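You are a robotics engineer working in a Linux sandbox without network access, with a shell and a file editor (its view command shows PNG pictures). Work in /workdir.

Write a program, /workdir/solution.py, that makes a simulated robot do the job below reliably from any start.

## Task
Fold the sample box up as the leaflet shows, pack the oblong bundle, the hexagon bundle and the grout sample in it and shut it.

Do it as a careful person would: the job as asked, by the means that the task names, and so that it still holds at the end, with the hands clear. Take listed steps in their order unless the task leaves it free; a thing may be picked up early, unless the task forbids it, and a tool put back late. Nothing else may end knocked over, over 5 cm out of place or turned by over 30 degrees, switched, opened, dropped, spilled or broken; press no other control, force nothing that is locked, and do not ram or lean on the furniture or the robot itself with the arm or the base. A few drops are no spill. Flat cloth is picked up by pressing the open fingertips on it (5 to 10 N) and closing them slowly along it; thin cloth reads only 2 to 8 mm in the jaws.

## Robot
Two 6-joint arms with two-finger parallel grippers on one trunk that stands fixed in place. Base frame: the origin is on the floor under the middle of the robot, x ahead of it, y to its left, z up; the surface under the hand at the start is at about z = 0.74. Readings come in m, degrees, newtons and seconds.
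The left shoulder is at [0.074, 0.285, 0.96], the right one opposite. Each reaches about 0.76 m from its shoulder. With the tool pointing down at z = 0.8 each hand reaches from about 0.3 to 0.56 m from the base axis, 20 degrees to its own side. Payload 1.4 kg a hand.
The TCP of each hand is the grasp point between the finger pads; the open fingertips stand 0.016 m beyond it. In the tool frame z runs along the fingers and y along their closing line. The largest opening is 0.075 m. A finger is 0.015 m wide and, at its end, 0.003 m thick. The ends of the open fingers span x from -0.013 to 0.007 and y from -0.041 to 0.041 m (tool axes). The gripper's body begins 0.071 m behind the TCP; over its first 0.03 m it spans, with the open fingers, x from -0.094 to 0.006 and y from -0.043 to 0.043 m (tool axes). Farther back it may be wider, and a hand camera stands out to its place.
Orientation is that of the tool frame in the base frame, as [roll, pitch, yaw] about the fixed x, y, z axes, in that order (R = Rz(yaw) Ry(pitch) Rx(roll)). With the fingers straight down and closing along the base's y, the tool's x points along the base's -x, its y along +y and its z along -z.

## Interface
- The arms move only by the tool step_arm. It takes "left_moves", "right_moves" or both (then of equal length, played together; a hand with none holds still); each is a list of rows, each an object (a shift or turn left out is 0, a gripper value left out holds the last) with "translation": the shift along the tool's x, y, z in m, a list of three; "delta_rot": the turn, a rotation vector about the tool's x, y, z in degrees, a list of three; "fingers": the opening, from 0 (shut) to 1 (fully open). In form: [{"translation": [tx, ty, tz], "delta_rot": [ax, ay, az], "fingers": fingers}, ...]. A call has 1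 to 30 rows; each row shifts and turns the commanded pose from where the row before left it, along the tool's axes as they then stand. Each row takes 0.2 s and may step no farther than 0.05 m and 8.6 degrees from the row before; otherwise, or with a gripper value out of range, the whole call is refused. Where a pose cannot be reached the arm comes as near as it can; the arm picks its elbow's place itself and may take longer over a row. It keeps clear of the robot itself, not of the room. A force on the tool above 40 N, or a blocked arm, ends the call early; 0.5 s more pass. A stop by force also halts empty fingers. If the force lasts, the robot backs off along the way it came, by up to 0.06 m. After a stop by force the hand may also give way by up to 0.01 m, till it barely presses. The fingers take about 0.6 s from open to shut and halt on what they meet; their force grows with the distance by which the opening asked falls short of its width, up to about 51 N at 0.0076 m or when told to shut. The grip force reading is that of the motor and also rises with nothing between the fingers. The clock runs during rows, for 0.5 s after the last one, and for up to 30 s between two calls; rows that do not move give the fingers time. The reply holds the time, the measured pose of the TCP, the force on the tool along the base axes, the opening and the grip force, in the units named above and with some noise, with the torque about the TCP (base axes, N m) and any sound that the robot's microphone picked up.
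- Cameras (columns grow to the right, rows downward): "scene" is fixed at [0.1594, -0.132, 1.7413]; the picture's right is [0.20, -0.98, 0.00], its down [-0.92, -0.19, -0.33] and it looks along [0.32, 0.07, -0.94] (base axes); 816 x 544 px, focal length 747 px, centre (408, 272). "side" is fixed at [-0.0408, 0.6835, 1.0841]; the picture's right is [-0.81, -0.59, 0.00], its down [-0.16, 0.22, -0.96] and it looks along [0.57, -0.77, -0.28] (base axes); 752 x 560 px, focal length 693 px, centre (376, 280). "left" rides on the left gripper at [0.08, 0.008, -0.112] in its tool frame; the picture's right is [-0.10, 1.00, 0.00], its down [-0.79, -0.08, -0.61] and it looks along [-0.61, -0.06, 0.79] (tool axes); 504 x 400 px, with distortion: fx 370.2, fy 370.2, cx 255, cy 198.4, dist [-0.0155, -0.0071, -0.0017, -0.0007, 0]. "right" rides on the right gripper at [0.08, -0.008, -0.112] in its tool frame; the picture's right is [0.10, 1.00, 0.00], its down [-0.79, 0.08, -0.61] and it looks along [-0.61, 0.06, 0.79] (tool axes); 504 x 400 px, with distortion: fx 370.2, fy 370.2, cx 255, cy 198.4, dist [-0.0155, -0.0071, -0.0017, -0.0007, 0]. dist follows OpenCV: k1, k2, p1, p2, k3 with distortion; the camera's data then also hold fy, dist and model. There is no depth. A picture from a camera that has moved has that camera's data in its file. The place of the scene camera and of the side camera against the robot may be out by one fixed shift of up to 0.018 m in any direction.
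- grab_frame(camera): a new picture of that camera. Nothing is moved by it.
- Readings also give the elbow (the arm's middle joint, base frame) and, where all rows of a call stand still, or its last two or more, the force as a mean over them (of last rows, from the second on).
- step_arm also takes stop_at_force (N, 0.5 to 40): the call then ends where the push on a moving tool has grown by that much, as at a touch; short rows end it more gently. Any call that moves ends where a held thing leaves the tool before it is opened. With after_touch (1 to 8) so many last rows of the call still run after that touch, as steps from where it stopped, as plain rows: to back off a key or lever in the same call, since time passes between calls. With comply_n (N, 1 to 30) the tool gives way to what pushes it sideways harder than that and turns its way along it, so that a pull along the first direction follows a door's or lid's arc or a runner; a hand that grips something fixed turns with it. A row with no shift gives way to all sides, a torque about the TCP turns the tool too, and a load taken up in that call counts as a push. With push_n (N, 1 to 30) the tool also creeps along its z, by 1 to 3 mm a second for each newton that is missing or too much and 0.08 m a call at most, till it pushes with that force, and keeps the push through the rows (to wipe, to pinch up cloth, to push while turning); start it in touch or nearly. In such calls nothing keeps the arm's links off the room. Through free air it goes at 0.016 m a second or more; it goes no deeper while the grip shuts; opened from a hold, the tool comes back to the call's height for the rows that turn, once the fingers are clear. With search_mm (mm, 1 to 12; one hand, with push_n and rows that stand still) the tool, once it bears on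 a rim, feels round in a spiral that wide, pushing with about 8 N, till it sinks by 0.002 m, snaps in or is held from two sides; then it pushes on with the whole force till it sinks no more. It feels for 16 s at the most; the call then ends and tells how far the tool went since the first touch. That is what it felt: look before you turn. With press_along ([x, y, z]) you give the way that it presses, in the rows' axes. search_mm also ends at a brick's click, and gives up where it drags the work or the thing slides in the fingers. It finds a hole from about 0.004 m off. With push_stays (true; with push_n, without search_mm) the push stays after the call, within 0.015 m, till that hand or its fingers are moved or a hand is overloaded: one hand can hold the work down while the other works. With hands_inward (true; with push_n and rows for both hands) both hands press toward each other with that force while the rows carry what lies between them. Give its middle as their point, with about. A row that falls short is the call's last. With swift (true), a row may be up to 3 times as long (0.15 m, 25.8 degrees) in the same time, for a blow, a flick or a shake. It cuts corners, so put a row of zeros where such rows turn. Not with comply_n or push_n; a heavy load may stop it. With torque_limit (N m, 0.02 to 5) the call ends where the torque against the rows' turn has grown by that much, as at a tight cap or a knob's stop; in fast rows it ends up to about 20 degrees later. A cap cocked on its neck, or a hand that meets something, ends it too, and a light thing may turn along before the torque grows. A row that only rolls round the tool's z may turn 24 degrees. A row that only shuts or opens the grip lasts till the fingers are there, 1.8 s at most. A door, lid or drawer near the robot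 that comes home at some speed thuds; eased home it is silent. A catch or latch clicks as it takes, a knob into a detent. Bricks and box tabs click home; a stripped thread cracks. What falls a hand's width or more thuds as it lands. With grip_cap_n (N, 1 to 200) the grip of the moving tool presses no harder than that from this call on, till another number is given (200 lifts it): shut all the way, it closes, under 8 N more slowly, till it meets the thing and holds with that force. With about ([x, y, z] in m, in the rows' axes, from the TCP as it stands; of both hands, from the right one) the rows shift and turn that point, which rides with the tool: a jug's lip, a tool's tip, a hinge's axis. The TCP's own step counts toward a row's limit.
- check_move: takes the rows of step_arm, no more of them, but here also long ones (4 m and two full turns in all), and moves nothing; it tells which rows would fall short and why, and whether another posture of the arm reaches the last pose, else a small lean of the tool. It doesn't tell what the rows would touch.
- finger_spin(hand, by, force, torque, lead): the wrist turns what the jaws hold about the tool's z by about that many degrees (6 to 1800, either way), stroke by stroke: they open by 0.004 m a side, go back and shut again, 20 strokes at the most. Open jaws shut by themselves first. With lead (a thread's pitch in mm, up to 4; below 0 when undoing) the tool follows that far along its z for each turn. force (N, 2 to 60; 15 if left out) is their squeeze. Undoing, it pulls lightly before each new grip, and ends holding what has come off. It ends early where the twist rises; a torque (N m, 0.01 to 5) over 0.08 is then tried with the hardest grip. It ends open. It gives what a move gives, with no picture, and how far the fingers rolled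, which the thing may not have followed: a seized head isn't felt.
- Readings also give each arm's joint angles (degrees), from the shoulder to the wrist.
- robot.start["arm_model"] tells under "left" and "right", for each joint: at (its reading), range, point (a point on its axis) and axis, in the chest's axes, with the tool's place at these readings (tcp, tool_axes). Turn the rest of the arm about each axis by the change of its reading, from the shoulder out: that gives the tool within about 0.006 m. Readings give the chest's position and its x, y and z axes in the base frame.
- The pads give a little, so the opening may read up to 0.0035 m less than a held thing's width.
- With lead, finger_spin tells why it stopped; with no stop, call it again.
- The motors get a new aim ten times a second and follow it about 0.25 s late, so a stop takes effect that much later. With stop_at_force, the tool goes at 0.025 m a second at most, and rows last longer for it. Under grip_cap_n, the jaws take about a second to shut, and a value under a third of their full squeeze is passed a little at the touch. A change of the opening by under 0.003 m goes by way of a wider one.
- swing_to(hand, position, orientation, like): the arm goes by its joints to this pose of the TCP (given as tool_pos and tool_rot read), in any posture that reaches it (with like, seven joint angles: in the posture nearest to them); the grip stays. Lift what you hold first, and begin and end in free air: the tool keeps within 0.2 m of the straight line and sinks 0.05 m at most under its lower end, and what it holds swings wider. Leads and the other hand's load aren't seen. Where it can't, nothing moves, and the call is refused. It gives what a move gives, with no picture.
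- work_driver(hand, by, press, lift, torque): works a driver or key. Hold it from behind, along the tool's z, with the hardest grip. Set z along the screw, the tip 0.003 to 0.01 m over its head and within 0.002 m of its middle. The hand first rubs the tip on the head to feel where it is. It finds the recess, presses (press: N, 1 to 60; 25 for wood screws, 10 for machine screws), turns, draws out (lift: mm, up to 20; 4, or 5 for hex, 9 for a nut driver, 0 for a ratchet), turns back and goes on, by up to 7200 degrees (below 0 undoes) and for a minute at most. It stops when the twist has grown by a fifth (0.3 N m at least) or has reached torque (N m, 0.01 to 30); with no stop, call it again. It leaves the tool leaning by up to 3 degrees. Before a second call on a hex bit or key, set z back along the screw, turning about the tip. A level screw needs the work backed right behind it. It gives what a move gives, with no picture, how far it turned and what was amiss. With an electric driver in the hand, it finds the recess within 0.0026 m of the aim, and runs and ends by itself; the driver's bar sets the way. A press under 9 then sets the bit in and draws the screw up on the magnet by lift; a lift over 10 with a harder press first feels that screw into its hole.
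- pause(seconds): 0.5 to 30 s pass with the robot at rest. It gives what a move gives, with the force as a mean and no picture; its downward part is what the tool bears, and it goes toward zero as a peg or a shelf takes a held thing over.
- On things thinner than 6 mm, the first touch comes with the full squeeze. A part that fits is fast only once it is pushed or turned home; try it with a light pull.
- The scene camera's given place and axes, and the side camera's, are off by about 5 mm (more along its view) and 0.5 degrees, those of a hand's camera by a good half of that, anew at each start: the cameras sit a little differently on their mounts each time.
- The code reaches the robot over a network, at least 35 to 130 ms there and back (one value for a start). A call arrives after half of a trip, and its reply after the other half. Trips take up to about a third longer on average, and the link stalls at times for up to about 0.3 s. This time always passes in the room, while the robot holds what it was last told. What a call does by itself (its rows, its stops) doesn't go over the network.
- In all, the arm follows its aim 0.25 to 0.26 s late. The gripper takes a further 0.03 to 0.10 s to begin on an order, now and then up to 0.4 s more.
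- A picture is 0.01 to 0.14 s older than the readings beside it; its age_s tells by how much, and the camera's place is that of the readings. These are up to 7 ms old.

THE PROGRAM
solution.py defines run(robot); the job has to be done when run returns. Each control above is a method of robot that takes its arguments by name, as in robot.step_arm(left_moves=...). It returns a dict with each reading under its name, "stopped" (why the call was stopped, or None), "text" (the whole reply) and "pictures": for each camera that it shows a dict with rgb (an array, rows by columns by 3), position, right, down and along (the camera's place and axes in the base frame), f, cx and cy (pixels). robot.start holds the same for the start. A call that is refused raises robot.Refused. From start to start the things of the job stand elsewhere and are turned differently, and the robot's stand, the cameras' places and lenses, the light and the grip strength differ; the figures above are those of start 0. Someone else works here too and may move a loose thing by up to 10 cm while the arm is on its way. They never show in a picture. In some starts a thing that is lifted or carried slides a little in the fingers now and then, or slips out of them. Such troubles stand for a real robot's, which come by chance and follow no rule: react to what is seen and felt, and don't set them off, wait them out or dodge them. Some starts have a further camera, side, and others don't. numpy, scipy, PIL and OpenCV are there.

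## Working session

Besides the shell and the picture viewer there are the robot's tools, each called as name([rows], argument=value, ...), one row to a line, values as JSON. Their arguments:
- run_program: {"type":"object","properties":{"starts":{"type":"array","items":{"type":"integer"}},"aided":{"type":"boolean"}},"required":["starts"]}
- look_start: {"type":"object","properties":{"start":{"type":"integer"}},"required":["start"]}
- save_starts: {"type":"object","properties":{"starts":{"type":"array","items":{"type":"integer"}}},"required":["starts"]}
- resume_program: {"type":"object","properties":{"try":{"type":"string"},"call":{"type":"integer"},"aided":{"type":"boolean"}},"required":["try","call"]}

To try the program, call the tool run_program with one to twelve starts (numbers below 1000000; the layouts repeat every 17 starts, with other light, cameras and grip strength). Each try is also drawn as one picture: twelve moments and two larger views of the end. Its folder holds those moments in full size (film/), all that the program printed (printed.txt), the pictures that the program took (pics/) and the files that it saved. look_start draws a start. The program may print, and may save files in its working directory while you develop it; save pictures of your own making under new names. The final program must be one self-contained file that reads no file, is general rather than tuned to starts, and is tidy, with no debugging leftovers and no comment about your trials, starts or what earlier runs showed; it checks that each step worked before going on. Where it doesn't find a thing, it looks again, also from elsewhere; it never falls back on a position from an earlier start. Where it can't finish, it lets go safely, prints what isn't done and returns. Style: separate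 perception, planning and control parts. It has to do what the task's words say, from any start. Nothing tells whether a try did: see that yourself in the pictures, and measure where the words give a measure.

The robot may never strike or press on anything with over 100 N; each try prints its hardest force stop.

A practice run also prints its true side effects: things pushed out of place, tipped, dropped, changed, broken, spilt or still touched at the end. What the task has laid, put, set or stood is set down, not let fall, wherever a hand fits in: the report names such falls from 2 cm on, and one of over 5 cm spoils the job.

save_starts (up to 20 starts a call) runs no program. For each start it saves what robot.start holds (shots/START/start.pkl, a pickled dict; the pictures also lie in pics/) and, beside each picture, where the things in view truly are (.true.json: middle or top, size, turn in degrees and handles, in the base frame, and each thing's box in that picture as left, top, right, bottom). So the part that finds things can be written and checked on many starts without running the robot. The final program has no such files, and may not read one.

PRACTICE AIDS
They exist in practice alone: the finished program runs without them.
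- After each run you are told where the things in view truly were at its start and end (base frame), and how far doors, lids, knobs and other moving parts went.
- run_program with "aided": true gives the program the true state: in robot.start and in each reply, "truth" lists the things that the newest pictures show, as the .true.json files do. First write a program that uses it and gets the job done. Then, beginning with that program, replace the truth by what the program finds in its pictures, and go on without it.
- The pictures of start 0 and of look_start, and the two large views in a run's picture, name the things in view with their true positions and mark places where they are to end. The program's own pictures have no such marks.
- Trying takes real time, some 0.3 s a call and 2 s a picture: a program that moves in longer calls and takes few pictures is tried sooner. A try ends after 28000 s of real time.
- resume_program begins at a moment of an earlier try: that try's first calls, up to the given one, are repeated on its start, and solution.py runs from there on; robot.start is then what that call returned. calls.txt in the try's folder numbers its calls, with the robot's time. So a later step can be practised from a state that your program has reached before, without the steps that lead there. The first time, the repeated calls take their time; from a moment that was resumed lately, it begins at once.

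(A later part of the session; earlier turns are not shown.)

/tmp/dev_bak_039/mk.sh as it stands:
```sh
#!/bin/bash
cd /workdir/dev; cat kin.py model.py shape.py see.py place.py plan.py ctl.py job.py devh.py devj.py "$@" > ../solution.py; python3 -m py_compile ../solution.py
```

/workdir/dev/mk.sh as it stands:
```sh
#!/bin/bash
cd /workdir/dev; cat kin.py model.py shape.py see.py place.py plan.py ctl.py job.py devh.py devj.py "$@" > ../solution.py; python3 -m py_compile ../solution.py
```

```bash
cd /workdir; cat dev/model.py dev/see.py
```

```text
# ----------------------------------------------------------------------------- the box
# Box frame: origin on the table under the middle of the floor, u across, v toward the lid.

CARD = 0.003
HALF_U, HALF_V, WALL = 0.0915, 0.0815, 0.051
EAR_V, EAR_END = 0.078, 0.136
TOP_V, INNER_V, INNER_END, TAB_END = -0.1325, -0.1395, -0.189, -0.192
LID_V, FLAP_V, FLAP_END = 0.1325, 0.2855, 0.3285
WING_U, WING_END = 0.0875, 0.1305


def _mirror(points, su=1, sv=1):
    points = np.array(points, float) * [su, sv]
    return points if su * sv > 0 else points[::-1]


def _symmetric(half):
    return np.vstack([half, _mirror(half, -1)])


def _panels():
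    """name: (parent, point on the crease, crease axis, outline in the flat blank, anticlockwise)."""
    edge = HALF_U + WALL
    side = [(HALF_U, -EAR_V), (edge, -EAR_V), (edge, EAR_V), (HALF_U, EAR_V)]
    ear = [(0.0945, EAR_V), (0.141, EAR_V), (0.141, 0.116), (0.1315, EAR_END), (0.0945, EAR_END)]
    wing = [(WING_U, 0.1385), (0.0985, 0.1415), (0.1095, 0.1505), (0.1205, 0.1655), (WING_END, 0.1865),
            (WING_END, 0.2625), (WING_U, 0.2795)]
    inner = [(0.034, INNER_END), (0.034, TAB_END), (0.067, TAB_END), (0.067, INNER_END), (0.0875, INNER_END),
             (0.089, INNER_V)]
    panels = {
        "floor": (None, (0, 0), Z, _symmetric([(HALF_U, -HALF_V), (HALF_U, HALF_V)])),
        "front": ("floor", (0, -HALF_V), -X, _symmetric([(HALF_U, TOP_V), (HALF_U, -HALF_V)])),
        "top": ("front", (0, TOP_V), -X, _symmetric([(0.089, INNER_V), (0.089, TOP_V)])),
        "inner": ("top", (0, INNER_V), -X, _symmetric(inner)),
        "back": ("floor", (0, HALF_V), X, _symmetric([(HALF_U, HALF_V), (HALF_U, LID_V)])),
        "lid": ("back", (0, LID_V), X, _symmetric([(WING_U, LID_V), (WING_U, FLAP_V)])),
        "flap": ("lid", (0, FLAP_V), X, _symmetric([(0.0815, FLAP_V), (0.0715, FLAP_END)])),
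    }
    for name, s in (("near", -1), ("far", 1)):
        panels[name] = ("floor", (s * HALF_U, 0), -s * Y, _mirror(side, s))
        panels[name + " front ear"] = (name, (0, -EAR_V), -X, _mirror(ear, s, -1))
        panels[name + " back ear"] = (name, (0, EAR_V), X, _mirror(ear, s))
        panels[name + " wing"] = ("lid", (s * WING_U, 0), -s * Y, _mirror(wing, s))
    return panels


PANELS = _panels()
CREASES = [name for name in PANELS if name != "floor"]
SLOTS = [_mirror([(0.0325, -0.0732), (0.070, -0.0732), (0.070, -0.078), (0.0325, -0.078)], s) for s in (-1, 1)]


def panel_frames(angles):
    """Where each panel of the flat blank is carried by these crease angles, in the box frame."""
    frames = {}
    for name, (parent, point, axis, _) in PANELS.items():
        frames[name] = np.eye(4) if parent is None else \
            frames[parent] @ about([*point, CARD / 2], axis, angles.get(name, 0.0))
    return frames


def crease_moment(crease, angle, rest):
    """What it takes (N m) to hold a crease at this angle: it springs at first, then gives at an even moment."""
    _, _, axis, ring = PANELS[crease]
    return np.ptp(ring @ axis[:2]) * (1.15 + 0.003 * angle) * np.clip((angle - rest) / (0.79 * rest + 13), 0, 1)


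def at_height(points, z):
    points = np.asarray(points, float)
    return np.column_stack([points, np.broadcast_to(z, len(points))])


# ----------------------------------------------------------------------------- the gripper
# Outline of one finger in tool axes (y counted from its inner face), down the back and up the inner face.

TIP, OPEN = 0.0148, 0.075
FINGER = np.array([(9.0, 21.6, -53.9), (7.4, 6.8, -13.8), (6.7, 2.35, 14.3),
                   (5.4, 0, 14.85), (-5.95, 0, 14.6), (-26.45, 0, -11.95)]) / 1000

ITEMS = {"oblong bundle": np.array([0.102, 0.051, 0.021]), "hexagon bundle": np.array([0.059, 0.051, 0.021]),
         "grout sample": np.array([0.049, 0.049, 0.03])}


# ----------------------------------------------------------------------------- perception

TABLE = 0.74


class View:
    """One picture with its camera's data. 'tint' is log(red/blue): high on card, low on the table."""

    def __init__(self, name, picture, joints=None, cast=0.0):
        self.name, self.joints, self.rgb = name, joints, picture["rgb"]
        axes = np.array([picture[k] for k in ("right", "down", "along")], float).T
        self.given = pose(Rot.from_matrix(axes).as_matrix(), picture["position"])
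        self.f, self.centre = picture["f"], np.array([picture["cx"], picture["cy"]]) - 0.5
        self.focal = np.array([self.f, picture.get("fy", self.f)])
        self.dist = np.array(picture.get("dist", np.zeros(5)), float)
        self.size = np.array(self.rgb.shape[1::-1])
        smooth = cv2.GaussianBlur(self.rgb.astype(np.float32), (0, 0), 0.7)
        self.warmth = smooth[..., 0] - smooth[..., 2]
        self.tint = np.log(smooth[..., 0] + 12) - np.log(smooth[..., 2] + 12) - cast
        self.light = np.log(smooth.mean(2) + 12)
        self.green = np.log(smooth[..., 1] + 12) - np.log(smooth[..., 0] + 12) / 2 - np.log(smooth[..., 2] + 12) / 2

    def cast(self):
        """The camera's colour cast: how far card and table together lie off their usual tints."""
        lit = self.tint[self.light > 4.3]
        usual = [np.median(part) - tint for part, tint in ((lit[lit > 0.24], 0.4), (lit[lit < -0.22], -0.41))
                 if len(part) > 3000]
        return float(np.mean(usual)) if usual else 0.0

    def project(self, camera, points):
        local = (np.asarray(points, float) - camera[:3, 3]) @ camera[:3, :3]
        xy = np.clip(local[..., :2] / np.maximum(local[..., 2:], 1e-3), -1.5, 1.5)
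        x, y = xy[..., 0], xy[..., 1]
        k1, k2, p1, p2, k3 = self.dist
        r = x * x + y * y
        gain = 1 + r * (k1 + r * (k2 + r * k3))
        bent = np.stack([x * gain + 2 * p1 * x * y + p2 * (r + 2 * x * x),
                         y * gain + p1 * (r + 2 * y * y) + 2 * p2 * x * y], -1)
        return bent * self.focal + self.centre, local[..., 2]

    def rays(self, camera, pixels):
        K = np.array([[self.focal[0], 0, self.centre[0]], [0, self.focal[1], self.centre[1]], [0, 0, 1]])
        xy = cv2.undistortPoints(np.asarray(pixels, float).reshape(-1, 1, 2), K, self.dist).reshape(-1, 2)
        return np.column_stack([xy, np.ones(len(xy))]) @ camera[:3, :3].T

    def holds(self, pixels, border=3):
        return ((pixels > border) & (pixels < self.size - 1 - border)).all(-1)

    @staticmethod
    def sample(image, pixels, outside=np.nan):
        pixels = np.asarray(pixels, np.float32)
        return cv2.remap(image, pixels[..., 0], pixels[..., 1], cv2.INTER_LINEAR,
                         borderMode=cv2.BORDER_CONSTANT, borderValue=outside)


class Edges:
    """Points along all the edges of the blank's panels."""

    def __init__(self, spacing=0.004):
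        self.names = list(PANELS)
        rings = [(i, PANELS[n][3]) for i, n in enumerate(self.names)] + [(0, s[::-1]) for s in SLOTS]
        rows = []
        for panel, ring in rings:
            for a, b in zip(ring, np.roll(ring, -1, 0)):
                count = int(np.linalg.norm(b - a) / spacing)
                t = unit(b - a + 1e-12)
                rows += [(panel, *(a + (b - a) * (i + 0.5) / count), t[1], -t[0]) for i in range(count)]
        rows = np.array(rows)
        self.panel, self.point, self.out = rows[:, 0].astype(int), rows[:, 1:3], rows[:, 3:5]
        self.hulls = []
        for name in self.names:
            hull = cv2.convexHull(np.float32(PANELS[name][3]))[:, 0].astype(float)
            normal = unit(np.roll(hull, -1, 0) - hull)[:, ::-1] * [1, -1]
            self.hulls.append((normal, (normal * hull).sum(1)))
        beyond = self.point + 0.0007 * self.out
        self.neighbour = np.full(len(rows), -1)
        for i in range(len(self.names)):
            self.neighbour[self.inside(i, beyond) & (self.panel != i)] = i
        self.carried_by = {}
        for crease in CREASES:
            family = {crease}
            for name, (parent, *_) in PANELS.items():
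                if parent in family:
                    family.add(name)
            self.carried_by[crease] = np.array([n in family for n in self.names])

    def inside(self, panel, points, margin=0.0):
        normal, offset = self.hulls[panel]
        return (points @ normal.T - offset < margin).all(-1)

    def first_hits(self, frames, eye, targets, skip=None):
        """For rays from the eye through the targets: the first panel met (or -1) and at what share of the way."""
        share, which = np.full(len(targets), np.inf), np.full(len(targets), -1)
        for i, frame in enumerate(frames):
            back = inv(frame)
            e, d = apply(back, eye), (targets - eye) @ back[:3, :3].T
            for z in (0.0, CARD):
                s = (z - e[2]) / np.where(np.abs(d[:, 2]) < 1e-9, 1e-9, d[:, 2])
                at = e[:2] + s[:, None] * d[:, :2]
                hit = (s > 0) & (s < share) & self.inside(i, at)
                if skip is not None:
                    hit &= skip != i
                share[hit], which[hit] = s[hit], i
        return which, share


EDGES = Edges()


class Belief:
    """Gaussian estimate (mm, degrees) of the box's place, its creases and the errors of arms and cameras."""

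    PLAY = np.array([0.4, 0.3, 0.5, 0.7, 0.9, 0.7])

    def __init__(self, arms, mounts):
        self.arms, self.mounts = arms, mounts
        spreads = {"box": [300, 300, 90]}
        spreads.update({crease: [0.2] for crease in CREASES})
        spreads.update({camera: [12, 12, 12, 0.6, 0.6, 0.6] for camera in ("scene", "side")})
        for hand in HANDS:
            spreads.update({hand + " offset": [1.5, 2, 2, 3.5, 3.5, 4], hand + " play": self.PLAY,
                            hand + " mount": [1.7, 1.7, 1.7, 0.3, 0.3, 0.3]})
        self.part, count = {}, 0
        for name, spread in spreads.items():
            self.part[name] = slice(count, count + len(spread))
            count += len(spread)
        self.mean = np.zeros(count)
        self.cov = np.diag(np.concatenate(list(spreads.values())) ** 2.0)
        for hand in HANDS:
            along = np.r_[3.6 * mounts[hand][:3, 2], 0, 0, 0]
            self.cov[self.part[hand + " mount"], self.part[hand + " mount"]] += np.outer(along, along)

    def get(self, name, x=None):
        return (self.mean if x is None else x)[self.part[name]]

    def spread(self, name):
        return np.sqrt(np.diag(self.cov)[self.part[name]])

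    def reset(self, name, value, spread):
        s = self.part[name]
        self.mean[s], self.cov[s, :], self.cov[:, s] = value, 0, 0
        self.cov[s, s] = np.diag(np.broadcast_to(spread, s.stop - s.start) ** 2.0)

    def loosen(self, name, spread):
        s = self.part[name]
        self.cov[s, s] += np.diag(np.broadcast_to(spread, s.stop - s.start) ** 2.0)

    def arm_moved(self, hand, kept):
        s = self.part[hand + " play"]
        self.mean[s] *= kept
        self.cov[s, :] *= kept
        self.cov[:, s] *= kept
        self.loosen(hand + " play", self.PLAY * np.sqrt(1 - kept ** 2))

    def box(self, x=None):
        px, py, yaw = self.get("box", x)
        return pose(turn(Z, yaw), [px / 1000, py / 1000, TABLE])

    def angle(self, crease):
        return float(self.get(crease)[0])

    def angles(self, x=None):
        return {crease: float(self.get(crease, x)[0]) for crease in CREASES}

    def frames(self, x=None):
        box = self.box(x)
        return [box @ frame for frame in panel_frames(self.angles(x)).values()]

    def joint_error(self, hand, x=None):
        return self.get(hand + " offset", x) + self.get(hand + " play", x)

    def camera(self, view, x=None):
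        if view.name not in HANDS:
            fix = self.get(view.name, x)
            return pose(cv2.Rodrigues(np.radians(fix[3:]))[0] @ view.given[:3, :3], view.given[:3, 3] + fix[:3] / 1000)
        return self.arms[view.name].forward(view.joints + self.joint_error(view.name, x)) @ self.mount(view.name, x)

    def mount(self, hand, x=None):
        fix, given = self.get(hand + " mount", x), self.mounts[hand]
        return pose(cv2.Rodrigues(np.radians(fix[3:]))[0] @ given[:3, :3], given[:3, 3] + fix[:3] / 1000)

    def slopes(self, view, x, points, pulls, panels):
        """How each residual changes with the estimate, given how it changes ('pulls') as its point moves."""
        J = np.zeros((len(points), len(x)))
        moment = np.cross(points, pulls)

        def spin(origin, axes):
            return np.radians(moment @ axes.T + pulls @ np.cross(origin, axes).T)

        if panels is not None:
            J[:, self.part["box"]] = np.column_stack([pulls[:, :2] / 1000, spin(self.box(x)[:3, 3], Z[None])])
            frames = dict(zip(PANELS, self.frames(x)))
            for crease in CREASES:
                _, point, axis, _ = PANELS[crease]
                turning = spin(apply(frames[crease], [*point, CARD / 2]), (frames[crease][:3, :3] @ axis)[None])
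                J[:, self.part[crease]] = turning * EDGES.carried_by[crease][panels, None]
        eye = self.camera(view, x)[:3, 3]
        if view.name in HANDS:
            arm, joints = self.arms[view.name], view.joints + self.joint_error(view.name, x)
            J[:, self.part[view.name + " offset"]] = J[:, self.part[view.name + " play"]] = -spin(*arm.axes(joints))
            axes = arm.forward(joints)[:3, :3].T
            J[:, self.part[view.name + " mount"]] = -np.column_stack([pulls @ axes.T / 1000, spin(eye, axes)])
        else:
            J[:, self.part[view.name]] = -np.column_stack([pulls / 1000, spin(eye, np.eye(3))])
        return J

    def solve(self, x, J, residual, weight):
        """One Gauss-Newton step from x against the prior; gives the new estimate and its covariance."""
        prior = np.linalg.inv(self.cov)
        cov = np.linalg.inv(prior + (J.T * weight) @ J)
        return x - cov @ (prior @ (x - self.mean) + J.T @ (weight * residual)), (cov + cov.T) / 2

    def surprise(self, x):
        return float((x - self.mean) @ np.linalg.solve(self.cov, x - self.mean))


class Outline:
    """The edges of the box that a view should show, for one estimate."""

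    def __init__(self, belief, view, x, hidden=None):
        camera, frames = belief.camera(view, x), np.array(belief.frames(x))
        eye, F = camera[:3, 3], frames[EDGES.panel]
        local = np.einsum("nji,nj->ni", F[:, :3, :3], eye - F[:, :3, 3])
        cut_seen = ((local[:, :2] - EDGES.point) * EDGES.out).sum(1) > 0
        height = np.where(cut_seen == (local[:, 2] > CARD / 2), 0.0, CARD)
        carry = lambda v: np.einsum("nij,nj->ni", F[:, :3, :3], v)
        points = carry(at_height(EDGES.point, height)) + F[:, :3, 3]
        along = carry(at_height(EDGES.out[:, ::-1] * [-1, 1], 0))
        across = unit(np.cross(along, points - eye))
        middle = carry(at_height(EDGES.point - 0.002 * EDGES.out, CARD / 2)) + F[:, :3, 3]
        across *= np.sign(((points - middle) * across).sum(1))[:, None]
        pixels, depth = view.project(camera, points)
        step = view.project(camera, points + 0.001 * along)[0] - pixels
        keep = view.holds(pixels, -30) & (depth > 0.03) & (np.linalg.norm(step, axis=1) > 0.3 * view.f * 0.001 / depth)
        if hidden is not None:
            keep[keep] &= ~hidden(eye, points[keep])
        index = np.flatnonzero(keep)
        share = EDGES.first_hits(frames, eye, points[index] + 0.0003 * across[index], EDGES.panel[index])[1]
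        index = index[share > 1 - 0.002 / depth[index]]
        self.index, self.points, self.pixels, self.panel = index, points[index], pixels[index], EDGES.panel[index]
        self.scale = view.f * 0.001 / depth[index]
        normal = unit(step[index][:, ::-1] * [1, -1])
        moved = view.project(camera, self.points + 0.001 * across[index])[0] - self.pixels
        self.normal = normal * np.sign((moved * normal).sum(1))[:, None]
        self.pulls = across[index] * np.abs((moved * normal).sum(1))[:, None] * 1000
        reach = np.maximum(0.0025, 0.003 / self.scale)[:, None]
        self.behind, share = EDGES.first_hits(frames, eye, self.points + reach * across[index], self.panel)
        self.gap = (share - 1) * depth[index]
        self.rim = self.behind < 0
        self.density = np.linalg.norm(step[index], axis=1) * 4


def find_rims(view, outline, reach):
    """Along each edge point's normal, the offset (px) to the nearest step from card to table."""
    span = int(np.ceil(reach.max())) + 3
    s = np.arange(-span, span + 0.01, 0.5)
    line = outline.pixels[:, None] + outline.normal[:, None] * s[None, :, None]
    warmth, tint = view.sample(view.warmth, line), view.sample(view.tint, line)
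    drop = np.where((tint[:, :-12] > 0.15) & (tint[:, 12:] < -0.12), warmth[:, 5:-7] - warmth[:, 7:-5], 0)
    return best_peaks(np.nan_to_num(drop), s[6:-6], reach, 4)


def best_peaks(strength, s, reach, least):
    peak = np.zeros(strength.shape, bool)
    peak[:, 1:-1] = (strength[:, 1:-1] >= strength[:, :-2]) & (strength[:, 1:-1] > strength[:, 2:])
    score = strength * (peak & (strength > least) & (np.abs(s) <= reach[:, None])) * np.exp(-(s / reach[:, None]) ** 2)
    i, k = np.arange(len(score)), np.clip(score.argmax(1), 1, len(s) - 2)
    a, b, c = strength[i, k - 1], strength[i, k], strength[i, k + 1]
    offset = s[k] + np.clip((a - c) / np.minimum(a - 2 * b + c, -1e-6), -1, 1) * (s[1] - s[0]) / 2
    return offset, score[i, k] > 0


def refine(belief, view, x, reaches, hidden):
    """Pull the box's edges onto the picture's, searching ever nearer; gives estimate, covariance and support."""
    cov, support = belief.cov, 0.0
    for reach in reaches:
        outline = Outline(belief, view, x, hidden)
        if len(outline.index) < 5:
            break
        J = belief.slopes(view, x, outline.points, outline.pulls, outline.panel)
        offset, found = find_rims(view, outline, np.full(len(J), float(reach)))
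        found &= outline.rim
        noise = 1.2 + 0.5 * outline.scale + 0.25 * reach
        base = found * np.minimum(1, outline.density / 5) / noise ** 2
        left = offset
        for width in (0.6 * reach, 0.3 * reach, 0.2 * reach):
            new, cov = belief.solve(x, J, -offset, base / (1 + (left / max(width, 0.7)) ** 2))
            left = offset - J @ (new - x)
        x, support = new, float((found * np.minimum(1, outline.density / 5) * (np.abs(left) < 1.0)).sum())
    return x, cov, support


def rough_guesses(belief, view, hidden, count=3, trials=1500):
    """Estimates drawn from the belief under which the box's outline best parts card from table."""
    outline = Outline(belief, view, belief.mean, hidden)
    rim = np.flatnonzero(outline.rim)
    if len(rim) < 10:
        return []
    rim = rim[::max(1, len(rim) // 150)]
    points, camera = outline.points[rim], belief.camera(view)
    depth = (points - camera[:3, 3]) @ camera[:3, 2]
    flow = []
    for k in (0, 1):
        slope = (outline.pixels[rim, k] - view.centre[k]) / view.f
        pulls = view.f * (camera[:3, k] - slope[:, None] * camera[:3, 2]) / depth[:, None]
        flow.append(belief.slopes(view, belief.mean, points, pulls, outline.panel[rim]))
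    flow = np.stack(flow, -1)
    root = np.linalg.cholesky(belief.cov)
    doubt = np.sqrt((np.einsum("nxk,xy->nyk", flow, root) ** 2).sum((1, 2))).mean()
    if doubt < 3:
        return []
    kind = (view.tint > 0.2).astype(np.float32) - (view.tint < -0.15)
    random, guesses = np.random.default_rng(0), np.zeros((1, len(root)))
    for shrink in (1.0, 0.4, 0.15):
        gap = max(2.0, 0.3 * doubt * shrink)
        blurred = cv2.GaussianBlur(kind, (0, 0), gap / 2)
        draws = guesses[random.integers(len(guesses), size=trials)] + shrink * random.normal(size=(trials, len(root)))
        pixels = outline.pixels[rim] + np.einsum("nxk,tx->tnk", flow, draws @ root.T)
        inner, outer = (view.sample(blurred, pixels + s * gap * outline.normal[rim], 0) for s in (-1, 1))
        guesses = draws[np.argsort(-np.minimum(inner, -outer).clip(0).sum(1))[:12]]
    return list(belief.mean + guesses[:count] @ root.T)


def fit_box(belief, view, hidden=None, least=25):
    """Update the belief from one view. Tells whether enough of the box's edges were matched."""
    starts = [belief.mean] + rough_guesses(belief, view, hidden)
    fits = [refine(belief, view, x, (14, 9, 6, 4, 3), hidden) for x in starts]
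    x, cov, support = max(fits, key=lambda fit: fit[2] - 0.5 * belief.surprise(fit[0]))
    if support - 0.5 * belief.surprise(x) < least:
        return False
    belief.mean, belief.cov = x, cov
    return True


def fit_fingers(belief, view, width):
    """Find where a hand's camera truly sits from the outline of its open fingers."""
    hand, part = view.name, belief.part[view.name + " mount"]
    share = (np.arange(24)[:, None, None] + 0.5) / 24
    points = (FINGER[:-1] + share * np.diff(FINGER, axis=0))[:, [0, 1, 3, 4]].reshape(-1, 3) + [0, width / 2, 0]
    along = np.tile(unit(np.diff(FINGER, axis=0))[[0, 1, 3, 4]], (24, 1))
    points, along = (np.vstack([v, v * [1, -1, 1]]) for v in (points, along))
    mirror = np.repeat([-1, 1], len(points) // 2)[:, None]
    brightness = np.exp(1.5 * view.light)

    def match(x):
        for reach in (10, 5, 2.5, 2.5):
            mount = belief.mount(hand, x)
            pixels = view.project(mount, points)[0]
            normal = mirror * unit(view.project(mount, points + 0.001 * along)[0] - pixels)[:, ::-1] * [1, -1]
            s = np.arange(-reach - 2, reach + 2.01, 0.5)
            line = view.sample(brightness, pixels[:, None] + normal[:, None] * s[:, None], 0)
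            rise = (line[:, 2:] - line[:, :-2]) / (line.max(1, keepdims=True) + 200)
            offset, found = best_peaks(rise, s[1:-1], np.full(len(line), reach), 0.08)
            J = np.zeros((len(points), len(x)))
            for k in range(part.start, part.stop):
                nudged = belief.mount(hand, x + 0.01 * (np.arange(len(x)) == k))
                J[:, k] = ((view.project(nudged, points)[0] - pixels) * normal).sum(1) / 0.01
            left = offset
            for _ in range(3):
                new, cov = belief.solve(x, J, -offset, found / (1 + (3 * left / reach) ** 2))
                left = offset - J @ (new - x)
            x = new
        return np.mean(found & (np.abs(left) < 0.7)), x, cov

    starts = np.tile(belief.mean, (9, 1))
    starts[:, part.start:part.start + 2] += [(a, b) for a in (0, -4, 4) for b in (0, -4, 4)]
    support, x, cov = max(map(match, starts), key=lambda fit: fit[0])
    if support > 0.6:
        belief.mean, belief.cov = x, cov
    return support
```

```bash
cd /workdir; cat dev/place.py; dev/mk.sh; cd dev; (time python3 fake.py 9 > /tmp/fake9.txt 2>&1); tail -5 /tmp/fake9.txt | cut -c1-200
```

```text
# ----------------------------------------------------------------------------- perception: patterns on level planes

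LEAFLET = (0.193, 0.42, 0.265)


def rectangle(x0, x1, y0, y1):
    return np.array([(x0, y0), (x1, y0), (x1, y1), (x0, y1)], float)


def oblong(length, width):
    return rectangle(-length / 2, length / 2, -width / 2, width / 2)


def disc(radius, corners=24):
    return radius * np.array([turn(Z, 360 * k / corners)[:2, 0] for k in range(corners)])


def level_grid(low, high, cell, height=TABLE):
    """Points on a level plane; rows follow y, columns x."""
    return np.stack(np.broadcast_arrays(*np.meshgrid(*(np.arange(a, b, cell) for a, b in zip(low, high))), height), -1)


GRID = level_grid((0, -0.7), (1.0, 0.8), 0.005)


def top_view(belief, view, grid, *images):
    """The images laid onto a grid; what the camera doesn't see is not a number."""
    pixels, depth = view.project(belief.camera(view), grid)
    return [np.where(depth > 0.02, view.sample(image, pixels), np.nan) for image in images]


def best_fit(layers, grid, yaws, allowed=True):
    """Lay patterns of weighted outlines over their maps, at every place and turn; gives the best score and its pose."""
    cell, best = grid[0, 1, 0] - grid[0, 0, 0], (-np.inf, None)
    half = int(max(np.linalg.norm(ring, axis=1).max() for _, rings in layers for ring, _ in rings) / cell) + 2
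    padded = [np.pad(np.float32(kind), half) for kind, _ in layers]
    for yaw in yaws:
        score, most = 0, 0
        for kind, (_, rings) in zip(padded, layers):
            pattern = np.zeros((2 * half + 1,) * 2, np.float32)
            for ring, weight in rings:
                cv2.fillPoly(pattern, [np.int32(16 * (ring @ turn(Z, yaw)[:2, :2].T / cell + half))], weight, shift=4)
            score, most = score + cv2.matchTemplate(kind, pattern, cv2.TM_CCORR), most + np.abs(pattern).sum()
        score = np.where(allowed, score / most, -1)
        at = np.unravel_index(score.argmax(), score.shape)
        best = max(best, (score[at], pose(turn(Z, yaw), grid[at])), key=lambda fit: fit[0])
    return best


def find_blank(belief, view):
    """Search the whole table for the flat blank; gives the share of it that was seen, and its pose."""
    tint, = top_view(belief, view, GRID, view.tint)
    rings = [ring for *_, ring in PANELS.values()]
    around = [(cv2.convexHull(np.float32(ring[:, None] + disc(0.022, 8)).reshape(-1, 2))[:, 0], -1) for ring in rings]
    return best_fit([(1.0 * (tint > 0.25) - (tint < -0.15), around + [(ring, 1) for ring in rings])], GRID, range(-180, 180, 3))


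def find_site(belief, views):
    """The outline of the table and the pose of the leaflet (x from its front foot to the back), or None."""
    blue, pale = np.zeros((2, *GRID.shape[:2]), bool)
    for view in views:
        tint, light = top_view(belief, view, GRID, view.tint, view.light)
        blue |= (tint < -0.27) & (light > 4.0)
        pale |= (tint > -0.16) & (light > 4.3)
    local = apply(inv(belief.box()), GRID.reshape(-1, 3))[:, :2]
    blank = np.any([EDGES.inside(i, local, 0.008) for i in range(len(PANELS))], 0).reshape(blue.shape)
    blue = cv2.morphologyEx(np.uint8(blue), cv2.MORPH_OPEN, np.ones((3, 3))) > 0
    labels = cv2.connectedComponents(cv2.dilate(np.uint8(blue | blank), np.ones((5, 5))))[1]
    blue &= labels == labels[blank][0]
    table = cv2.convexHull(np.float32(GRID[blue][:, :2]))[:, 0].astype(float)
    half = LEAFLET[1] / 2
    rings = [(rectangle(-0.03, 0.06, -half - 0.05, half + 0.05), 1), (rectangle(0, 0.06, -half, half), -1)]
    near = np.linalg.norm(GRID - belief.box()[:3, 3], axis=2) < 0.42
    score, leaflet = best_fit([(np.where(blue | blank, 1, -1.0 * pale), rings)], GRID, range(-80, 81, 2), near)
    return table, (leaflet if score > 0.5 else None)


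def find_corner(table):
    """The pose of the corner in which the table stands: one wall lies beyond its x, the other before its y."""
    rim = np.concatenate([np.linspace(a, b, int(np.linalg.norm(b - a) / 0.01) + 1, endpoint=False)
                          for a, b in zip(table, np.roll(table, -1, 0))])

    def fit(yaw):
        x, y = (rim @ turn(Z, yaw)[:2, :2]).T
        support = np.exp(-(np.min([x.max() - x, y - y.min(), x - x.min()], 0) / 0.012) ** 2).sum()
        return support, pose(turn(Z, yaw), turn(Z, yaw) @ [x.max(), y.min(), TABLE])

    return max(map(fit, range(-30, 56)), key=lambda found: found[0])[1]


# What each thing's top shows: for each colour, outlines where it is (+) and where it is not (-).
TOPS = {"oblong bundle": {"green": [(oblong(0.114, 0.063), -0.5), (oblong(0.102, 0.051), 1), (oblong(0.023, 0.063), 0)],
                          "white": [(oblong(0.04, 0.048), -1), (oblong(0.022, 0.051), 1)]},
        "hexagon bundle": {"white": [(oblong(0.055, 0.075), -0.4), (oblong(0.046, 0.051), -1), (oblong(0.029, 0.051), 1)],
                           "slate": [(disc(0.028, 6), 1), (oblong(0.032, 0.06), 0)]},
        "grout sample": {"cobalt": [(disc(0.031), -0.5), (disc(0.0245), 1), (oblong(0.035, 0.017), 0)],
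                         "white": [(disc(0.0245), -0.5), (oblong(0.034, 0.016), 1)]}}


def colour_maps(belief, view, grid):
    """For each colour: 1 where the grid shows it, -1 where it shows another, 0 where it is dark or unseen."""
    tint, light, green = top_view(belief, view, grid, view.tint, view.light, view.green)
    slate = (view.tint < -0.25) & (view.tint > -0.6) & (view.light > 4.0)
    bright = (np.median(view.light[slate]) if slate.sum() > 500 else 4.7) + 0.2
    letters = np.ones((int(0.004 / (grid[0, 1, 0] - grid[0, 0, 0])) // 2 * 2 + 1,) * 2)
    white = cv2.morphologyEx(np.uint8((light > bright) & (np.abs(tint) < 0.22) & (green < 0.12)), cv2.MORPH_CLOSE, letters) > 0
    masks = {"white": white, "green": green > 0.22, "cobalt": tint < -0.62,
             "slate": (tint < -0.17) & (tint > -0.62) & (green < 0.15) & ~white}
    return {colour: np.where(mask, 1, -1.0 * (light > 3.9)) for colour, mask in masks.items()}


def find_thing(belief, view, name, around, reach, base=TABLE):
    """How well a thing's top is seen within reach of a place, and the pose of its middle."""
    height, found, yaws = ITEMS[name][2], around, np.arange(0, 180, 10)
    for cell, span in ((0.002, reach), (0.0007, 0.006)):
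        grid = level_grid(found[:2] - span - 0.065, found[:2] + span + 0.065, cell, base + height)
        maps = colour_maps(belief, view, grid)
        score, frame = best_fit([(maps[colour], rings) for colour, rings in TOPS[name].items()], grid, yaws,
                                np.abs(grid - found)[..., :2].max(2) < span)
        found, yaws = frame[:3, 3], rotvec(frame[:3, :3])[2] + np.arange(-8, 9, 2)
    return score, shifted(frame, -height / 2 * Z)
real	1m31.989s
user	2m1.361s
sys	0m0.987s
```

```bash
cd /workdir; grep -E "^(DONE|FAILURE|Traceback|.*: )" /tmp/dry/log.txt | cut -c1-140 | tail -25; cat /tmp/fake9.txt | tail; cat dev/ctl.py
```

```text
DONE moving the samples aside 28 t=37 
DONE the near side 67 t=103 near=87
DONE the far side 113 t=178 near=87 far=87
DONE the front wall's edge 142 t=229 top=6 inner=15 near=87 far=87
DONE the near front ear 154 t=258 top=6 inner=15 near=87 nfe=85 far=87
DONE the far front ear 172 t=299 top=6 inner=15 near=87 nfe=85 far=87 ffe=85
DONE the near back ear 184 t=328 top=6 inner=15 near=87 nfe=85 nbe=85 far=87 ffe=85
DONE the far back ear 196 t=359 top=6 inner=15 near=87 nfe=85 nbe=85 far=87 ffe=85 fbe=85
DONE the near front ear 196 t=359 top=6 inner=15 near=87 nfe=85 nbe=85 far=87 ffe=85 fbe=85
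DONE the far front ear 196 t=359 top=6 inner=15 near=87 nfe=85 nbe=85 far=87 ffe=85 fbe=85
DONE the front wall 218 t=385 front=33 top=6 inner=15 near=87 nfe=85 nbe=85 far=87 ffe=85 fbe=85
DONE the inner wall 263 t=437 front=90 top=81 inner=98 near=87 nfe=85 nbe=85 far=87 ffe=85 fbe=85
DONE the far wing 324 t=532 front=90 top=81 inner=98 near=87 nfe=85 nbe=85 far=87 ffe=85 fbe=85 fw=100
DONE the near wing 385 t=631 front=90 top=81 inner=98 near=87 nfe=85 nbe=85 nw=100 far=87 ffe=85 fbe=85 fw=100
DONE the flap 436 t=706 front=90 top=81 inner=98 flap=60 near=87 nfe=85 nbe=85 nw=100 far=87 ffe=85 fbe=85 fw=100
DONE the back wall 448 t=729 front=90 top=81 inner=98 back=16 flap=60 near=87 nfe=85 nbe=85 nw=100 far=87 ffe=85 fbe=85 fw=100
DONE the back wall 481 t=768 front=90 top=81 inner=98 back=48 flap=60 near=87 nfe=85 nbe=85 nw=100 far=87 ffe=85 fbe=85 fw=100
DONE packing the oblong bundle 495 t=788 front=90 top=81 inner=98 back=48 flap=60 near=87 nfe=85 nbe=85 nw=100 far=87 ffe=85 fbe=85 fw=100
DONE packing the hexagon bundle 509 t=811 front=90 top=81 inner=98 back=48 flap=60 near=87 nfe=85 nbe=85 nw=100 far=87 ffe=85 fbe=85 fw=100
DONE packing the grout sample 536 t=848 front=90 top=81 inner=98 back=48 flap=60 near=87 nfe=85 nbe=85 nw=100 far=87 ffe=85 fbe=85 fw=100
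DONE shutting the lid 598 t=931 front=90 top=81 inner=98 back=90 lid=90 flap=88 near=87 nfe=85 nbe=85 nw=100 far=87 ffe=85 fbe=85 fw=100


# ----------------------------------------------------------------------------- control

FRICTION_LAG = np.array([0.3, 0.8, 0.6, 0.6, 0.5, 0.5])


def as_row(change, fingers):
    return {"translation": change[:3, 3].tolist(), "delta_rot": rotvec(change[:3, :3]).tolist(), "fingers": fingers}


class Step:
    """A true pose for the tool, the force it is to exert there (at a point given in tool axes) and its opening."""

    def __init__(self, tool, force=(0, 0, 0), at=(0, 0, TIP), fingers=None):
        self.tool, self.force, self.at, self.fingers = tool, np.array(force, float), np.array(at, float), fingers

    def rows_to(self, other, speed):
        way = np.linalg.norm(other.tool[:3, 3] - self.tool[:3, 3])
        angle = np.linalg.norm(rotvec(self.tool[:3, :3].T @ other.tool[:3, :3]))
        way = max(way, 0 if None in (self.fingers, other.fingers) else abs(self.fingers - other.fingers) * OPEN / 2)
        return max(way / (0.2 * speed), angle / min(8.0, 2.5 + 40 * speed), np.linalg.norm(other.force - self.force) / 5, 1)

    def toward(self, other, share):
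        mix = lambda a, b: a + (b - a) * share
        fingers = other.fingers if None in (self.fingers, other.fingers) else mix(self.fingers, other.fingers)
        return Step(blend(self.tool, other.tool, share), mix(self.force, other.force), mix(self.at, other.at), fingers)


class Hand:
    """One arm: turns true poses into commands, making up for its joints' offsets, friction and softness."""

    def __init__(self, name, arm, reading):
        self.name, self.arm = name, arm
        self.read(reading)
        self.command, self.aimed, self.way = self.reading, self.joints, np.zeros(6)
        self.lag = np.array([-FRICTION_LAG, FRICTION_LAG])
        self.trim = np.zeros(6)
        self.last, self.asked = None, 1.0

    def read(self, reply):
        angles = Rot.from_euler("xyz", reply[self.name + "_tool_rot"], degrees=True)
        self.reading = pose(angles.as_matrix(), reply[self.name + "_tool_pos"])
        self.joints = self.arm.inverse(self.reading)[0][0]
        self.width, self.squeeze = reply[self.name + "_width"], reply[self.name + "_finger_force"]
        self.force, self.posture = np.array(reply[self.name + "_force"]), list(reply[self.name + "_joint angles"])

    def load(self, joints, step):
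        """The joints' deflection (degrees) that exerts the step's force."""
        points, axes = self.arm.axes(joints)
        return np.cross(axes, apply(step.tool, step.at) - points) @ step.force / STIFFNESS

    def force_for(self, shift):
        """The force that would bend the arm so far at the last step's point."""
        points, axes = self.arm.axes(self.joints)
        levers = np.cross(axes, apply(self.last.tool, self.last.at) - points)
        return np.linalg.solve(levers.T / np.degrees(STIFFNESS) @ levers + 0.0003 * np.eye(3), shift)

    def row(self, step, error):
        true = self.arm.inverse(step.tool)[0][0]
        joints = true - error
        change = joints - self.aimed
        self.way = np.clip(self.way + change / 0.15, -1, 1)
        self.trim *= np.exp(-np.abs(change) / 3)
        self.aimed, self.last = joints, step
        lead = self.lag[0] + (self.lag[1] - self.lag[0]) * (self.way + 1) / 2
        limits = self.arm.range
        goal = np.clip(joints + lead + self.trim + self.load(true, step), limits[:, 0] + 0.3, limits[:, 1] - 0.3)
        return self.arm.forward(goal)


class Rig:
    """The robot with what it believes: moves both arms along true poses and takes pictures."""

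    def __init__(self, robot):
        self.robot, start = robot, robot.start
        chest = pose(np.array(start["chest axes"]).T, start["chest position"])
        self.hands = {h: Hand(h, Arm(start["arm_model"][h], chest), start) for h in HANDS}
        self.casts = {name: View(name, picture).cast() for name, picture in start["pictures"].items()}
        mounts = {h: inv(self.hands[h].reading) @ View(h, start["pictures"][h]).given for h in HANDS}
        self.belief = Belief({h: self.hands[h].arm for h in HANDS}, mounts)
        self.clicks, self.bumps, self.unsure = 0, 0, set()

    def tool(self, name):
        hand = self.hands[name]
        return hand.arm.forward(hand.joints + self.belief.joint_error(name))

    def view(self, camera, picture=None):
        picture = picture or self.robot.grab_frame(camera=camera)["pictures"][camera]
        view = View(camera, picture, cast=self.casts[camera])
        if camera in HANDS:
            view.joints = self.hands[camera].arm.inverse(view.given @ inv(self.belief.mounts[camera]))[0][0]
        return view

    def _fill(self, ways, speed):
        """Steps at the rows' pace, blended between the given ones; a shorter way waits at its end."""
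        before = {name: self.hands[name].last or Step(self.tool(name)) for name in ways}
        steps = {name: [] for name in ways}
        for k in range(max(map(len, ways.values()))):
            after = {name: way[min(k, len(way) - 1)] for name, way in ways.items()}
            count = int(np.ceil(max(before[name].rows_to(after[name], speed) for name in ways) - 1e-6))
            for name in ways:
                steps[name] += [before[name].toward(after[name], (i + 1) / count) for i in range(count)]
            before = after
        return steps

    def move(self, speed=0.15, options=None, **ways):
        """Move one hand or both through their steps. Tells why the move was stopped, if it was."""
        steps = self._fill({name: [s if isinstance(s, Step) else Step(s) for s in (way if isinstance(way, list) else [way])]
                            for name, way in ways.items()}, speed)
        goals, before = {}, {name: self.hands[name].joints for name in steps}
        for name, way in steps.items():
            hand, error = self.hands[name], self.belief.joint_error(name)
            goals[name] = [(hand.row(step, error), step.fingers) for step in way]
        stop = self._send(goals, options or {})
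        for name in steps:
            self.belief.arm_moved(name, float(np.exp(-np.abs(self.hands[name].joints - before[name]).max() / 40)))
        return stop

    def _send(self, goals, options):
        rows = {name: [] for name in goals}
        for goal in zip(*goals.values()):
            deltas = [inv(self.hands[name].command) @ T for name, (T, _) in zip(goals, goal)]
            parts = int(max(max(np.linalg.norm(D[:3, 3]) / 0.049, np.linalg.norm(rotvec(D[:3, :3])) / 8.5) for D in deltas)) + 1
            for name, (T, fingers) in zip(goals, goal):
                hand = self.hands[name]
                origin = hand.command
                if fingers is not None and (abs(fingers - hand.asked) * OPEN > 0.0031 or fingers in (0, 1)):
                    hand.asked = float(0 if fingers < 0.042 else 1 if fingers > 0.958 else fingers)
                for i in range(parts):
                    target = blend(origin, T, (i + 1) / parts)
                    D, hand.command = inv(hand.command) @ target, target
                    rows[name].append(as_row(D, hand.asked))
        for first in range(0, len(next(iter(rows.values()))), 30):
            reply = self.robot.step_arm(**{n + "_moves": r[first:first + 30] for n, r in rows.items()}, **options)
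            self.note(reply)
            if reply["stopped"] or "out of reach" in reply["text"]:
                self.unsure = set(HANDS) - set(goals if "is now the measured one" in reply["text"] else ())
                self.regain()
                self.bumps += not reply["stopped"]
                return reply["stopped"] or "out of reach"
        return None

    def objects_to(self, ways):
        """Whether the robot would cut these ways short to keep clear of itself."""
        rows = {}
        for name, way in ways.items():
            hand, picks = self.hands[name], np.unique(np.linspace(0, len(way) - 1, 28).astype(int))
            joints = hand.arm.inverse(np.array(way)[picks])[0] - self.belief.joint_error(name)
            poses = [hand.command] + [hand.arm.forward(q) for q in joints]
            rows[name + "_moves"] = [as_row(inv(A) @ B, hand.asked) for A, B in zip(poses, poses[1:])]
        try:
            return "fall short" in self.robot.check_move(**rows)["text"]
        except self.robot.Refused:
            return True

    def wait(self, seconds):
        self.note(self.robot.pause(seconds=seconds))

    def note(self, reply):
        self.clicks += sum(line.count("click") for line in reply["text"].splitlines() if line.startswith("heard"))
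        for hand in self.hands.values():
            hand.read(reply)

    def regain(self):
        """After a call that was cut short, make the measured poses the commanded ones, where the robot hasn't done so."""
        for hand in self.hands.values():
            hand.command = hand.reading
        for name, hand in self.hands.items():
            if name in self.unsure:
                angles = Rot.from_matrix(hand.command[:3, :3]).as_euler("xyz", degrees=True).tolist()
                try:
                    self.note(self.robot.swing_to(hand=name, position=hand.command[:3, 3].tolist(), orientation=angles, like=hand.posture))
                    self.unsure.discard(name)
                except self.robot.Refused as refusal:
                    print("the %s arm's command is uncertain: %s" % (name, refusal))
            hand.aimed, hand.way, hand.trim, hand.last = hand.joints, np.zeros(6), np.zeros(6), Step(self.tool(name))

    def learn_friction(self, name):
        """After a free move: what each joint still lacks tells its friction in the direction it came from."""
        hand = self.hands[name]
        lack = np.clip(hand.aimed - hand.joints + hand.trim, -0.6, 0.6)
        hand.lag += 0.3 * lack * np.array([hand.way < -0.99, hand.way > 0.99])
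        hand.trim -= 0.3 * lack * (np.abs(hand.way) > 0.99)

    def miss(self, name, point=(0, 0, TIP)):
        return apply(self.hands[name].last.tool, point) - apply(self.tool(name), point)

    def settle(self, *names, within=0.0015, tries=3):
        """Nudge the joints that rest off their aim until the fingertips are where they were sent."""
        for _ in range(tries):
            goals = {}
            for name in names:
                if np.linalg.norm(self.miss(name)) > within:
                    hand, error = self.hands[name], self.belief.joint_error(name)
                    hand.row(hand.last, error)
                    lack = hand.aimed - hand.joints
                    lack = np.clip(lack, -1, 1) * (np.abs(lack) > 0.08)
                    same = np.sign(lack) * hand.way > 0.5
                    hand.trim += np.where(same, lack, 0.3 * lack)
                    hand.way = np.where(same | (lack == 0), hand.way, np.clip(hand.way + 1.4 * np.sign(lack), -1, 1))
                    goals[name] = [(hand.row(hand.last, error), None)]
            if not goals:
                return
            self._send(goals, {})
```

```bash
cd /workdir; ls runs | grep -E "^0(3[6-9]|40)" | tr '\n' ' '; echo; for r in runs/0{36,37,39,40}_*; do echo -n "$r $(ls $r/v*.pkl 2>/dev/null | wc -l); "; done; echo; grep -E "^(DONE|PLAN)" runs/040_start8/log.txt | cut -c1-70 | head -70; ls runs/040_start8/v*.pkl | sed 's/.*\/v//;s/.pkl//' | tr '\n' ' '
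```

```text
036_start0 036_start1 036_start12 036_start14 036_start3 036_start6 036_start8 036_start9 037_start0 037_start11 037_start13 037_start15 037_start23 037_start26 037_start30 037_start32 037_start34 037_start43 037_start47 037_start9 038_start0 038_start1 039_start0 039_start11 039_start15 039_start3 039_start47 039_start8 039_start9 040_start0 040_start1 040_start11 040_start7 040_start8 
runs/036_start0 103; runs/036_start1 108; runs/036_start12 118; runs/036_start14 23; runs/036_start3 102; runs/036_start6 13; runs/036_start8 91; runs/036_start9 121; runs/037_start0 106; runs/037_start11 94; runs/037_start13 106; runs/037_start15 179; runs/037_start23 86; runs/037_start26 76; runs/037_start30 64; runs/037_start32 113; runs/037_start34 86; runs/037_start43 34; runs/037_start47 149; runs/037_start9 96; runs/039_start0 176; runs/039_start11 172; runs/039_start15 179; runs/039_start3 113; runs/039_start47 155; runs/039_start8 174; runs/039_start9 67; runs/040_start0 89; runs/040_start1 167; runs/040_start11 212; runs/040_start7 111; runs/040_start8 175; 
PLAN 2 carry grout sample 0.58 - | -
PLAN 25 carry hexagon bundle 0.93 - | -
PLAN 44 carry oblong bundle 2.32 - | -
DONE moving the samples aside 69 t=82 
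PLAN 69 lift near 0.05 l c=0.05 at=[-74.   0.   3.] tilt=7 az=106 x=82
PLAN 85 near 0.79 r c=0.51 at=-55.0 tilt=32 az=-158 x=96 | l c=0.27 at
DONE the near side 137 t=172 near=90 nfe=-22 nbe=-25
PLAN 137 lift far 0.50 l c=0.50 at=[74. 55.  3.] tilt=7 az=74 x=98 | -
PLAN 154 far 1.51 l c=0.54 at=55.0 tilt=32 az=45 x=99 | r c=0.73 at=[-
DONE the far side 205 t=267 near=90 nfe=-22 nbe=-25 far=95 ffe=-41 fbe
PLAN 205 lift front 1.20 r c=1.20 at=[ -15. -120.    3.] tilt=13 az=-1
DONE the front wall's edge 223 t=298 top=4 inner=9 near=90 nfe=-22 nbe
PLAN 223 near front ear 150 lead 0 0.99 r c=0.58 at=[-121. -116.    0.
DONE the near front ear 241 t=340 top=4 inner=9 near=90 nfe=88 nbe=-25
PLAN 241 slide [37. -1. 10.] 1 0.00 l c=0.00 at=[-122.    0.    0.] ti
PLAN 252 far front ear 150 lead 22 1.58 r c=0.91 at=[ 121. -116.    0.
DONE the far front ear 270 t=403 top=4 inner=9 near=89 nfe=88 nbe=-25 
PLAN 270 slide [37.  2.  0.] 1 0.00 l c=0.00 at=[-122.    0.    0.] ti
PLAN 283 near back ear 150 lead 44 1.55 l c=0.41 at=[-121.  108.    0.
DONE the near back ear 302 t=471 top=4 inner=9 near=90 nfe=88 nbe=88 f
PLAN 302 far back ear 150 lead 22 1.23 l c=0.64 at=[121. 116.   0.] ti
DONE the far back ear 323 t=521 top=4 inner=9 near=90 nfe=88 nbe=88 fa
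DONE the near front ear 324 t=521 top=4 inner=9 near=90 nfe=88 nbe=88 
DONE the far front ear 325 t=521 top=4 inner=9 near=90 nfe=88 nbe=88 f
PLAN 325 front 0.41 r c=0.28 at=-15.0 tilt=24 az=-112 x=158 | l c=0.13
DONE the front wall 355 t=558 front=35 top=6 inner=11 near=90 nfe=88 n
PLAN 355 roll 0.75 r c=0.39 at=-40.0 tilt=22 az=-87 x=-180 | l c=0.32 
DONE the inner wall 408 t=611 front=89 top=91 inner=87 near=90 nfe=89 
PLAN 408 slide [43. -1. 40.] 1 0.00 l c=0.00 at=[-122.   55.    0.] ti
PLAN 421 lift far wing 0.14 l c=0.14 at=[ 62. 200.   3.] tilt=7 az=74 
PLAN 439 far wing 1.25 l c=0.17 at=200.0 tilt=16 az=-0 x=-133 | r c=0.
DONE the far wing 484 t=727 front=89 top=91 inner=87 near=90 nfe=89 nb
PLAN 484 slide [43. -7.  0.] 1 0.00 l c=0.00 at=[-122.   55.    0.] ti
PLAN 496 lift near wing 0.06 l c=0.06 at=[-62. 248.   3.] tilt=7 az=10
PLAN 526 near wing 1.80 r c=0.70 at=200.0 tilt=24 az=-112 x=-62 | l c=
DONE the near wing 561 t=861 front=89 top=91 inner=87 near=90 nfe=89 n
PLAN 561 lift flap 0.05 l c=0.05 at=[-45. 260.   3.] tilt=7 az=164 x=-
PLAN 578 flap 0.65 l c=0.17 at=-45.0 tilt=16 az=90 x=-137 | r c=0.43 a
DONE the flap 617 t=935 front=89 top=91 inner=87 flap=62 near=90 nfe=8
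PLAN 617 lid lift 0.80 l c=0.31 at=[-45. 308.   0.] tilt=38 az=138 x=-
DONE the back wall 639 t=967 front=89 top=91 inner=87 back=18 flap=62 
PLAN 639 back 1.15 l c=0.82 at=-50.0 tilt=16 az=90 x=-137 | r c=0.32 a
DONE the back wall 682 t=1022 front=89 top=91 inner=87 back=37 flap=62
PLAN 682 carry oblong bundle 0.33 - | -
DONE packing the oblong bundle 711 t=1055 front=89 top=91 inner=87 bac
PLAN 711 carry hexagon bundle 0.09 - | -
DONE packing the hexagon bundle 739 t=1084 front=89 top=91 inner=87 ba
PLAN 739 carry grout sample 0.31 - | -
DONE packing the grout sample 764 t=1110 front=89 top=91 inner=87 back
PLAN 764 raise 0.34 l c=0.34 at=50.0 tilt=24 az=112 x=-118 | -
PLAN 820 slide [ 39. -10.  10.] 1 0.08 r c=0.08 at=[-122.    0.    0.]
PLAN 833 tuck 1.12 r c=0.76 at=0.0 tilt=21 az=-180 x=180 | l c=0.36 at
DONE shutting the lid 994 t=1278 front=89 top=91 inner=87 back=87 lid=
005_left 006_right 014_right 015_left 028_left 029_right 037_right 038_left 047_left 048_right 056_right 057_left 069_scene 072_right 073_left 075_left 083_left 084_right 088_right 089_left 135_right 136_left 137_scene 140_right 141_left 143_left 152_left 153_right 158_left 159_right 203_left 204_right 205_scene 208_left 209_right 211_right 220_right 221_left 223_scene 226_right 227_left 239_right 240_left 241_scene 244_right 245_left 251_left 252_right 255_right 256_left 268_right 269_left 270_scene 273_right 274_left 282_left 283_right 287_left 288_right 300_left 301_right 302_scene 305_left 306_right 321_left 322_right 323_scene 324_scene 325_scene 328_right 329_left 353_right 354_left 355_scene 358_right 359_left 406_right 407_left 408_scene 411_right 412_left 420_left 421_right 424_right 425_left 427_left 437_left 438_right 442_left 443_right 482_left 483_right 484_scene 488_right 489_left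 495_left 496_right 499_right 500_left 502_left 512_left 513_right 524_left 525_right 530_right 531_left 559_right 560_left 561_scene 564_right 565_left 567_left 576_left 577_right 581_left 582_right 615_left 616_right 617_scene 620_left 621_right 636_left 637_right 638_scene 639_scene 642_left 643_right 644_scene 679_left 680_right 681_scene 682_scene 685_left 686_right 687_scene 695_right 696_left 697_scene 711_scene 714_left 715_right 716_scene 727_right 728_left 729_scene 739_scene 742_left 743_right 744_scene 754_right 755_left 756_scene 764_scene 767_right 768_left 769_scene 818_left 819_right 820_scene 823_left 824_right 825_scene 831_right 832_left 833_scene 837_left 838_right 839_scene 888_left 889_right 890_scene 991_left 992_right 993_scene 994_scene 
```

```bash
cd /workdir; cat dev/mont.py; python3 dev/mont.py 040_start8 4 480 o135 o136 o137 o140 o203 o204 o220 o221 o226 o227 o239 o240 o321 o322 o353 o354
```

```text
import sys,glob
from PIL import Image,ImageDraw
# mont.py run cols width name...
run=glob.glob('/workdir/runs/'+(sys.argv[1] if '_' in sys.argv[1] else '%03d_*'%int(sys.argv[1])))[0];cols=int(sys.argv[2]);w=int(sys.argv[3])
fs=[]
for n in sys.argv[4:]: fs+=sorted(glob.glob(f'{run}/pics/{n}*.png')+glob.glob(f'{run}/{n}*.png')+glob.glob(f'{run}/{n}*.jpg'))
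h=int(w*.78);M=Image.new('RGB',(cols*w,-(-len(fs)//cols)*h))
for i,f in enumerate(fs):
    im=Image.open(f).convert('RGB');k=min(w/im.width,h/im.height);im=im.resize((int(im.width*k),int(im.height*k)),Image.LANCZOS);ImageDraw.Draw(im).text((3,3),f.split('/')[-1],fill=(255,255,0));M.paste(im,(i%cols*w,i//cols*h))
M.save('/tmp/m.png')
```

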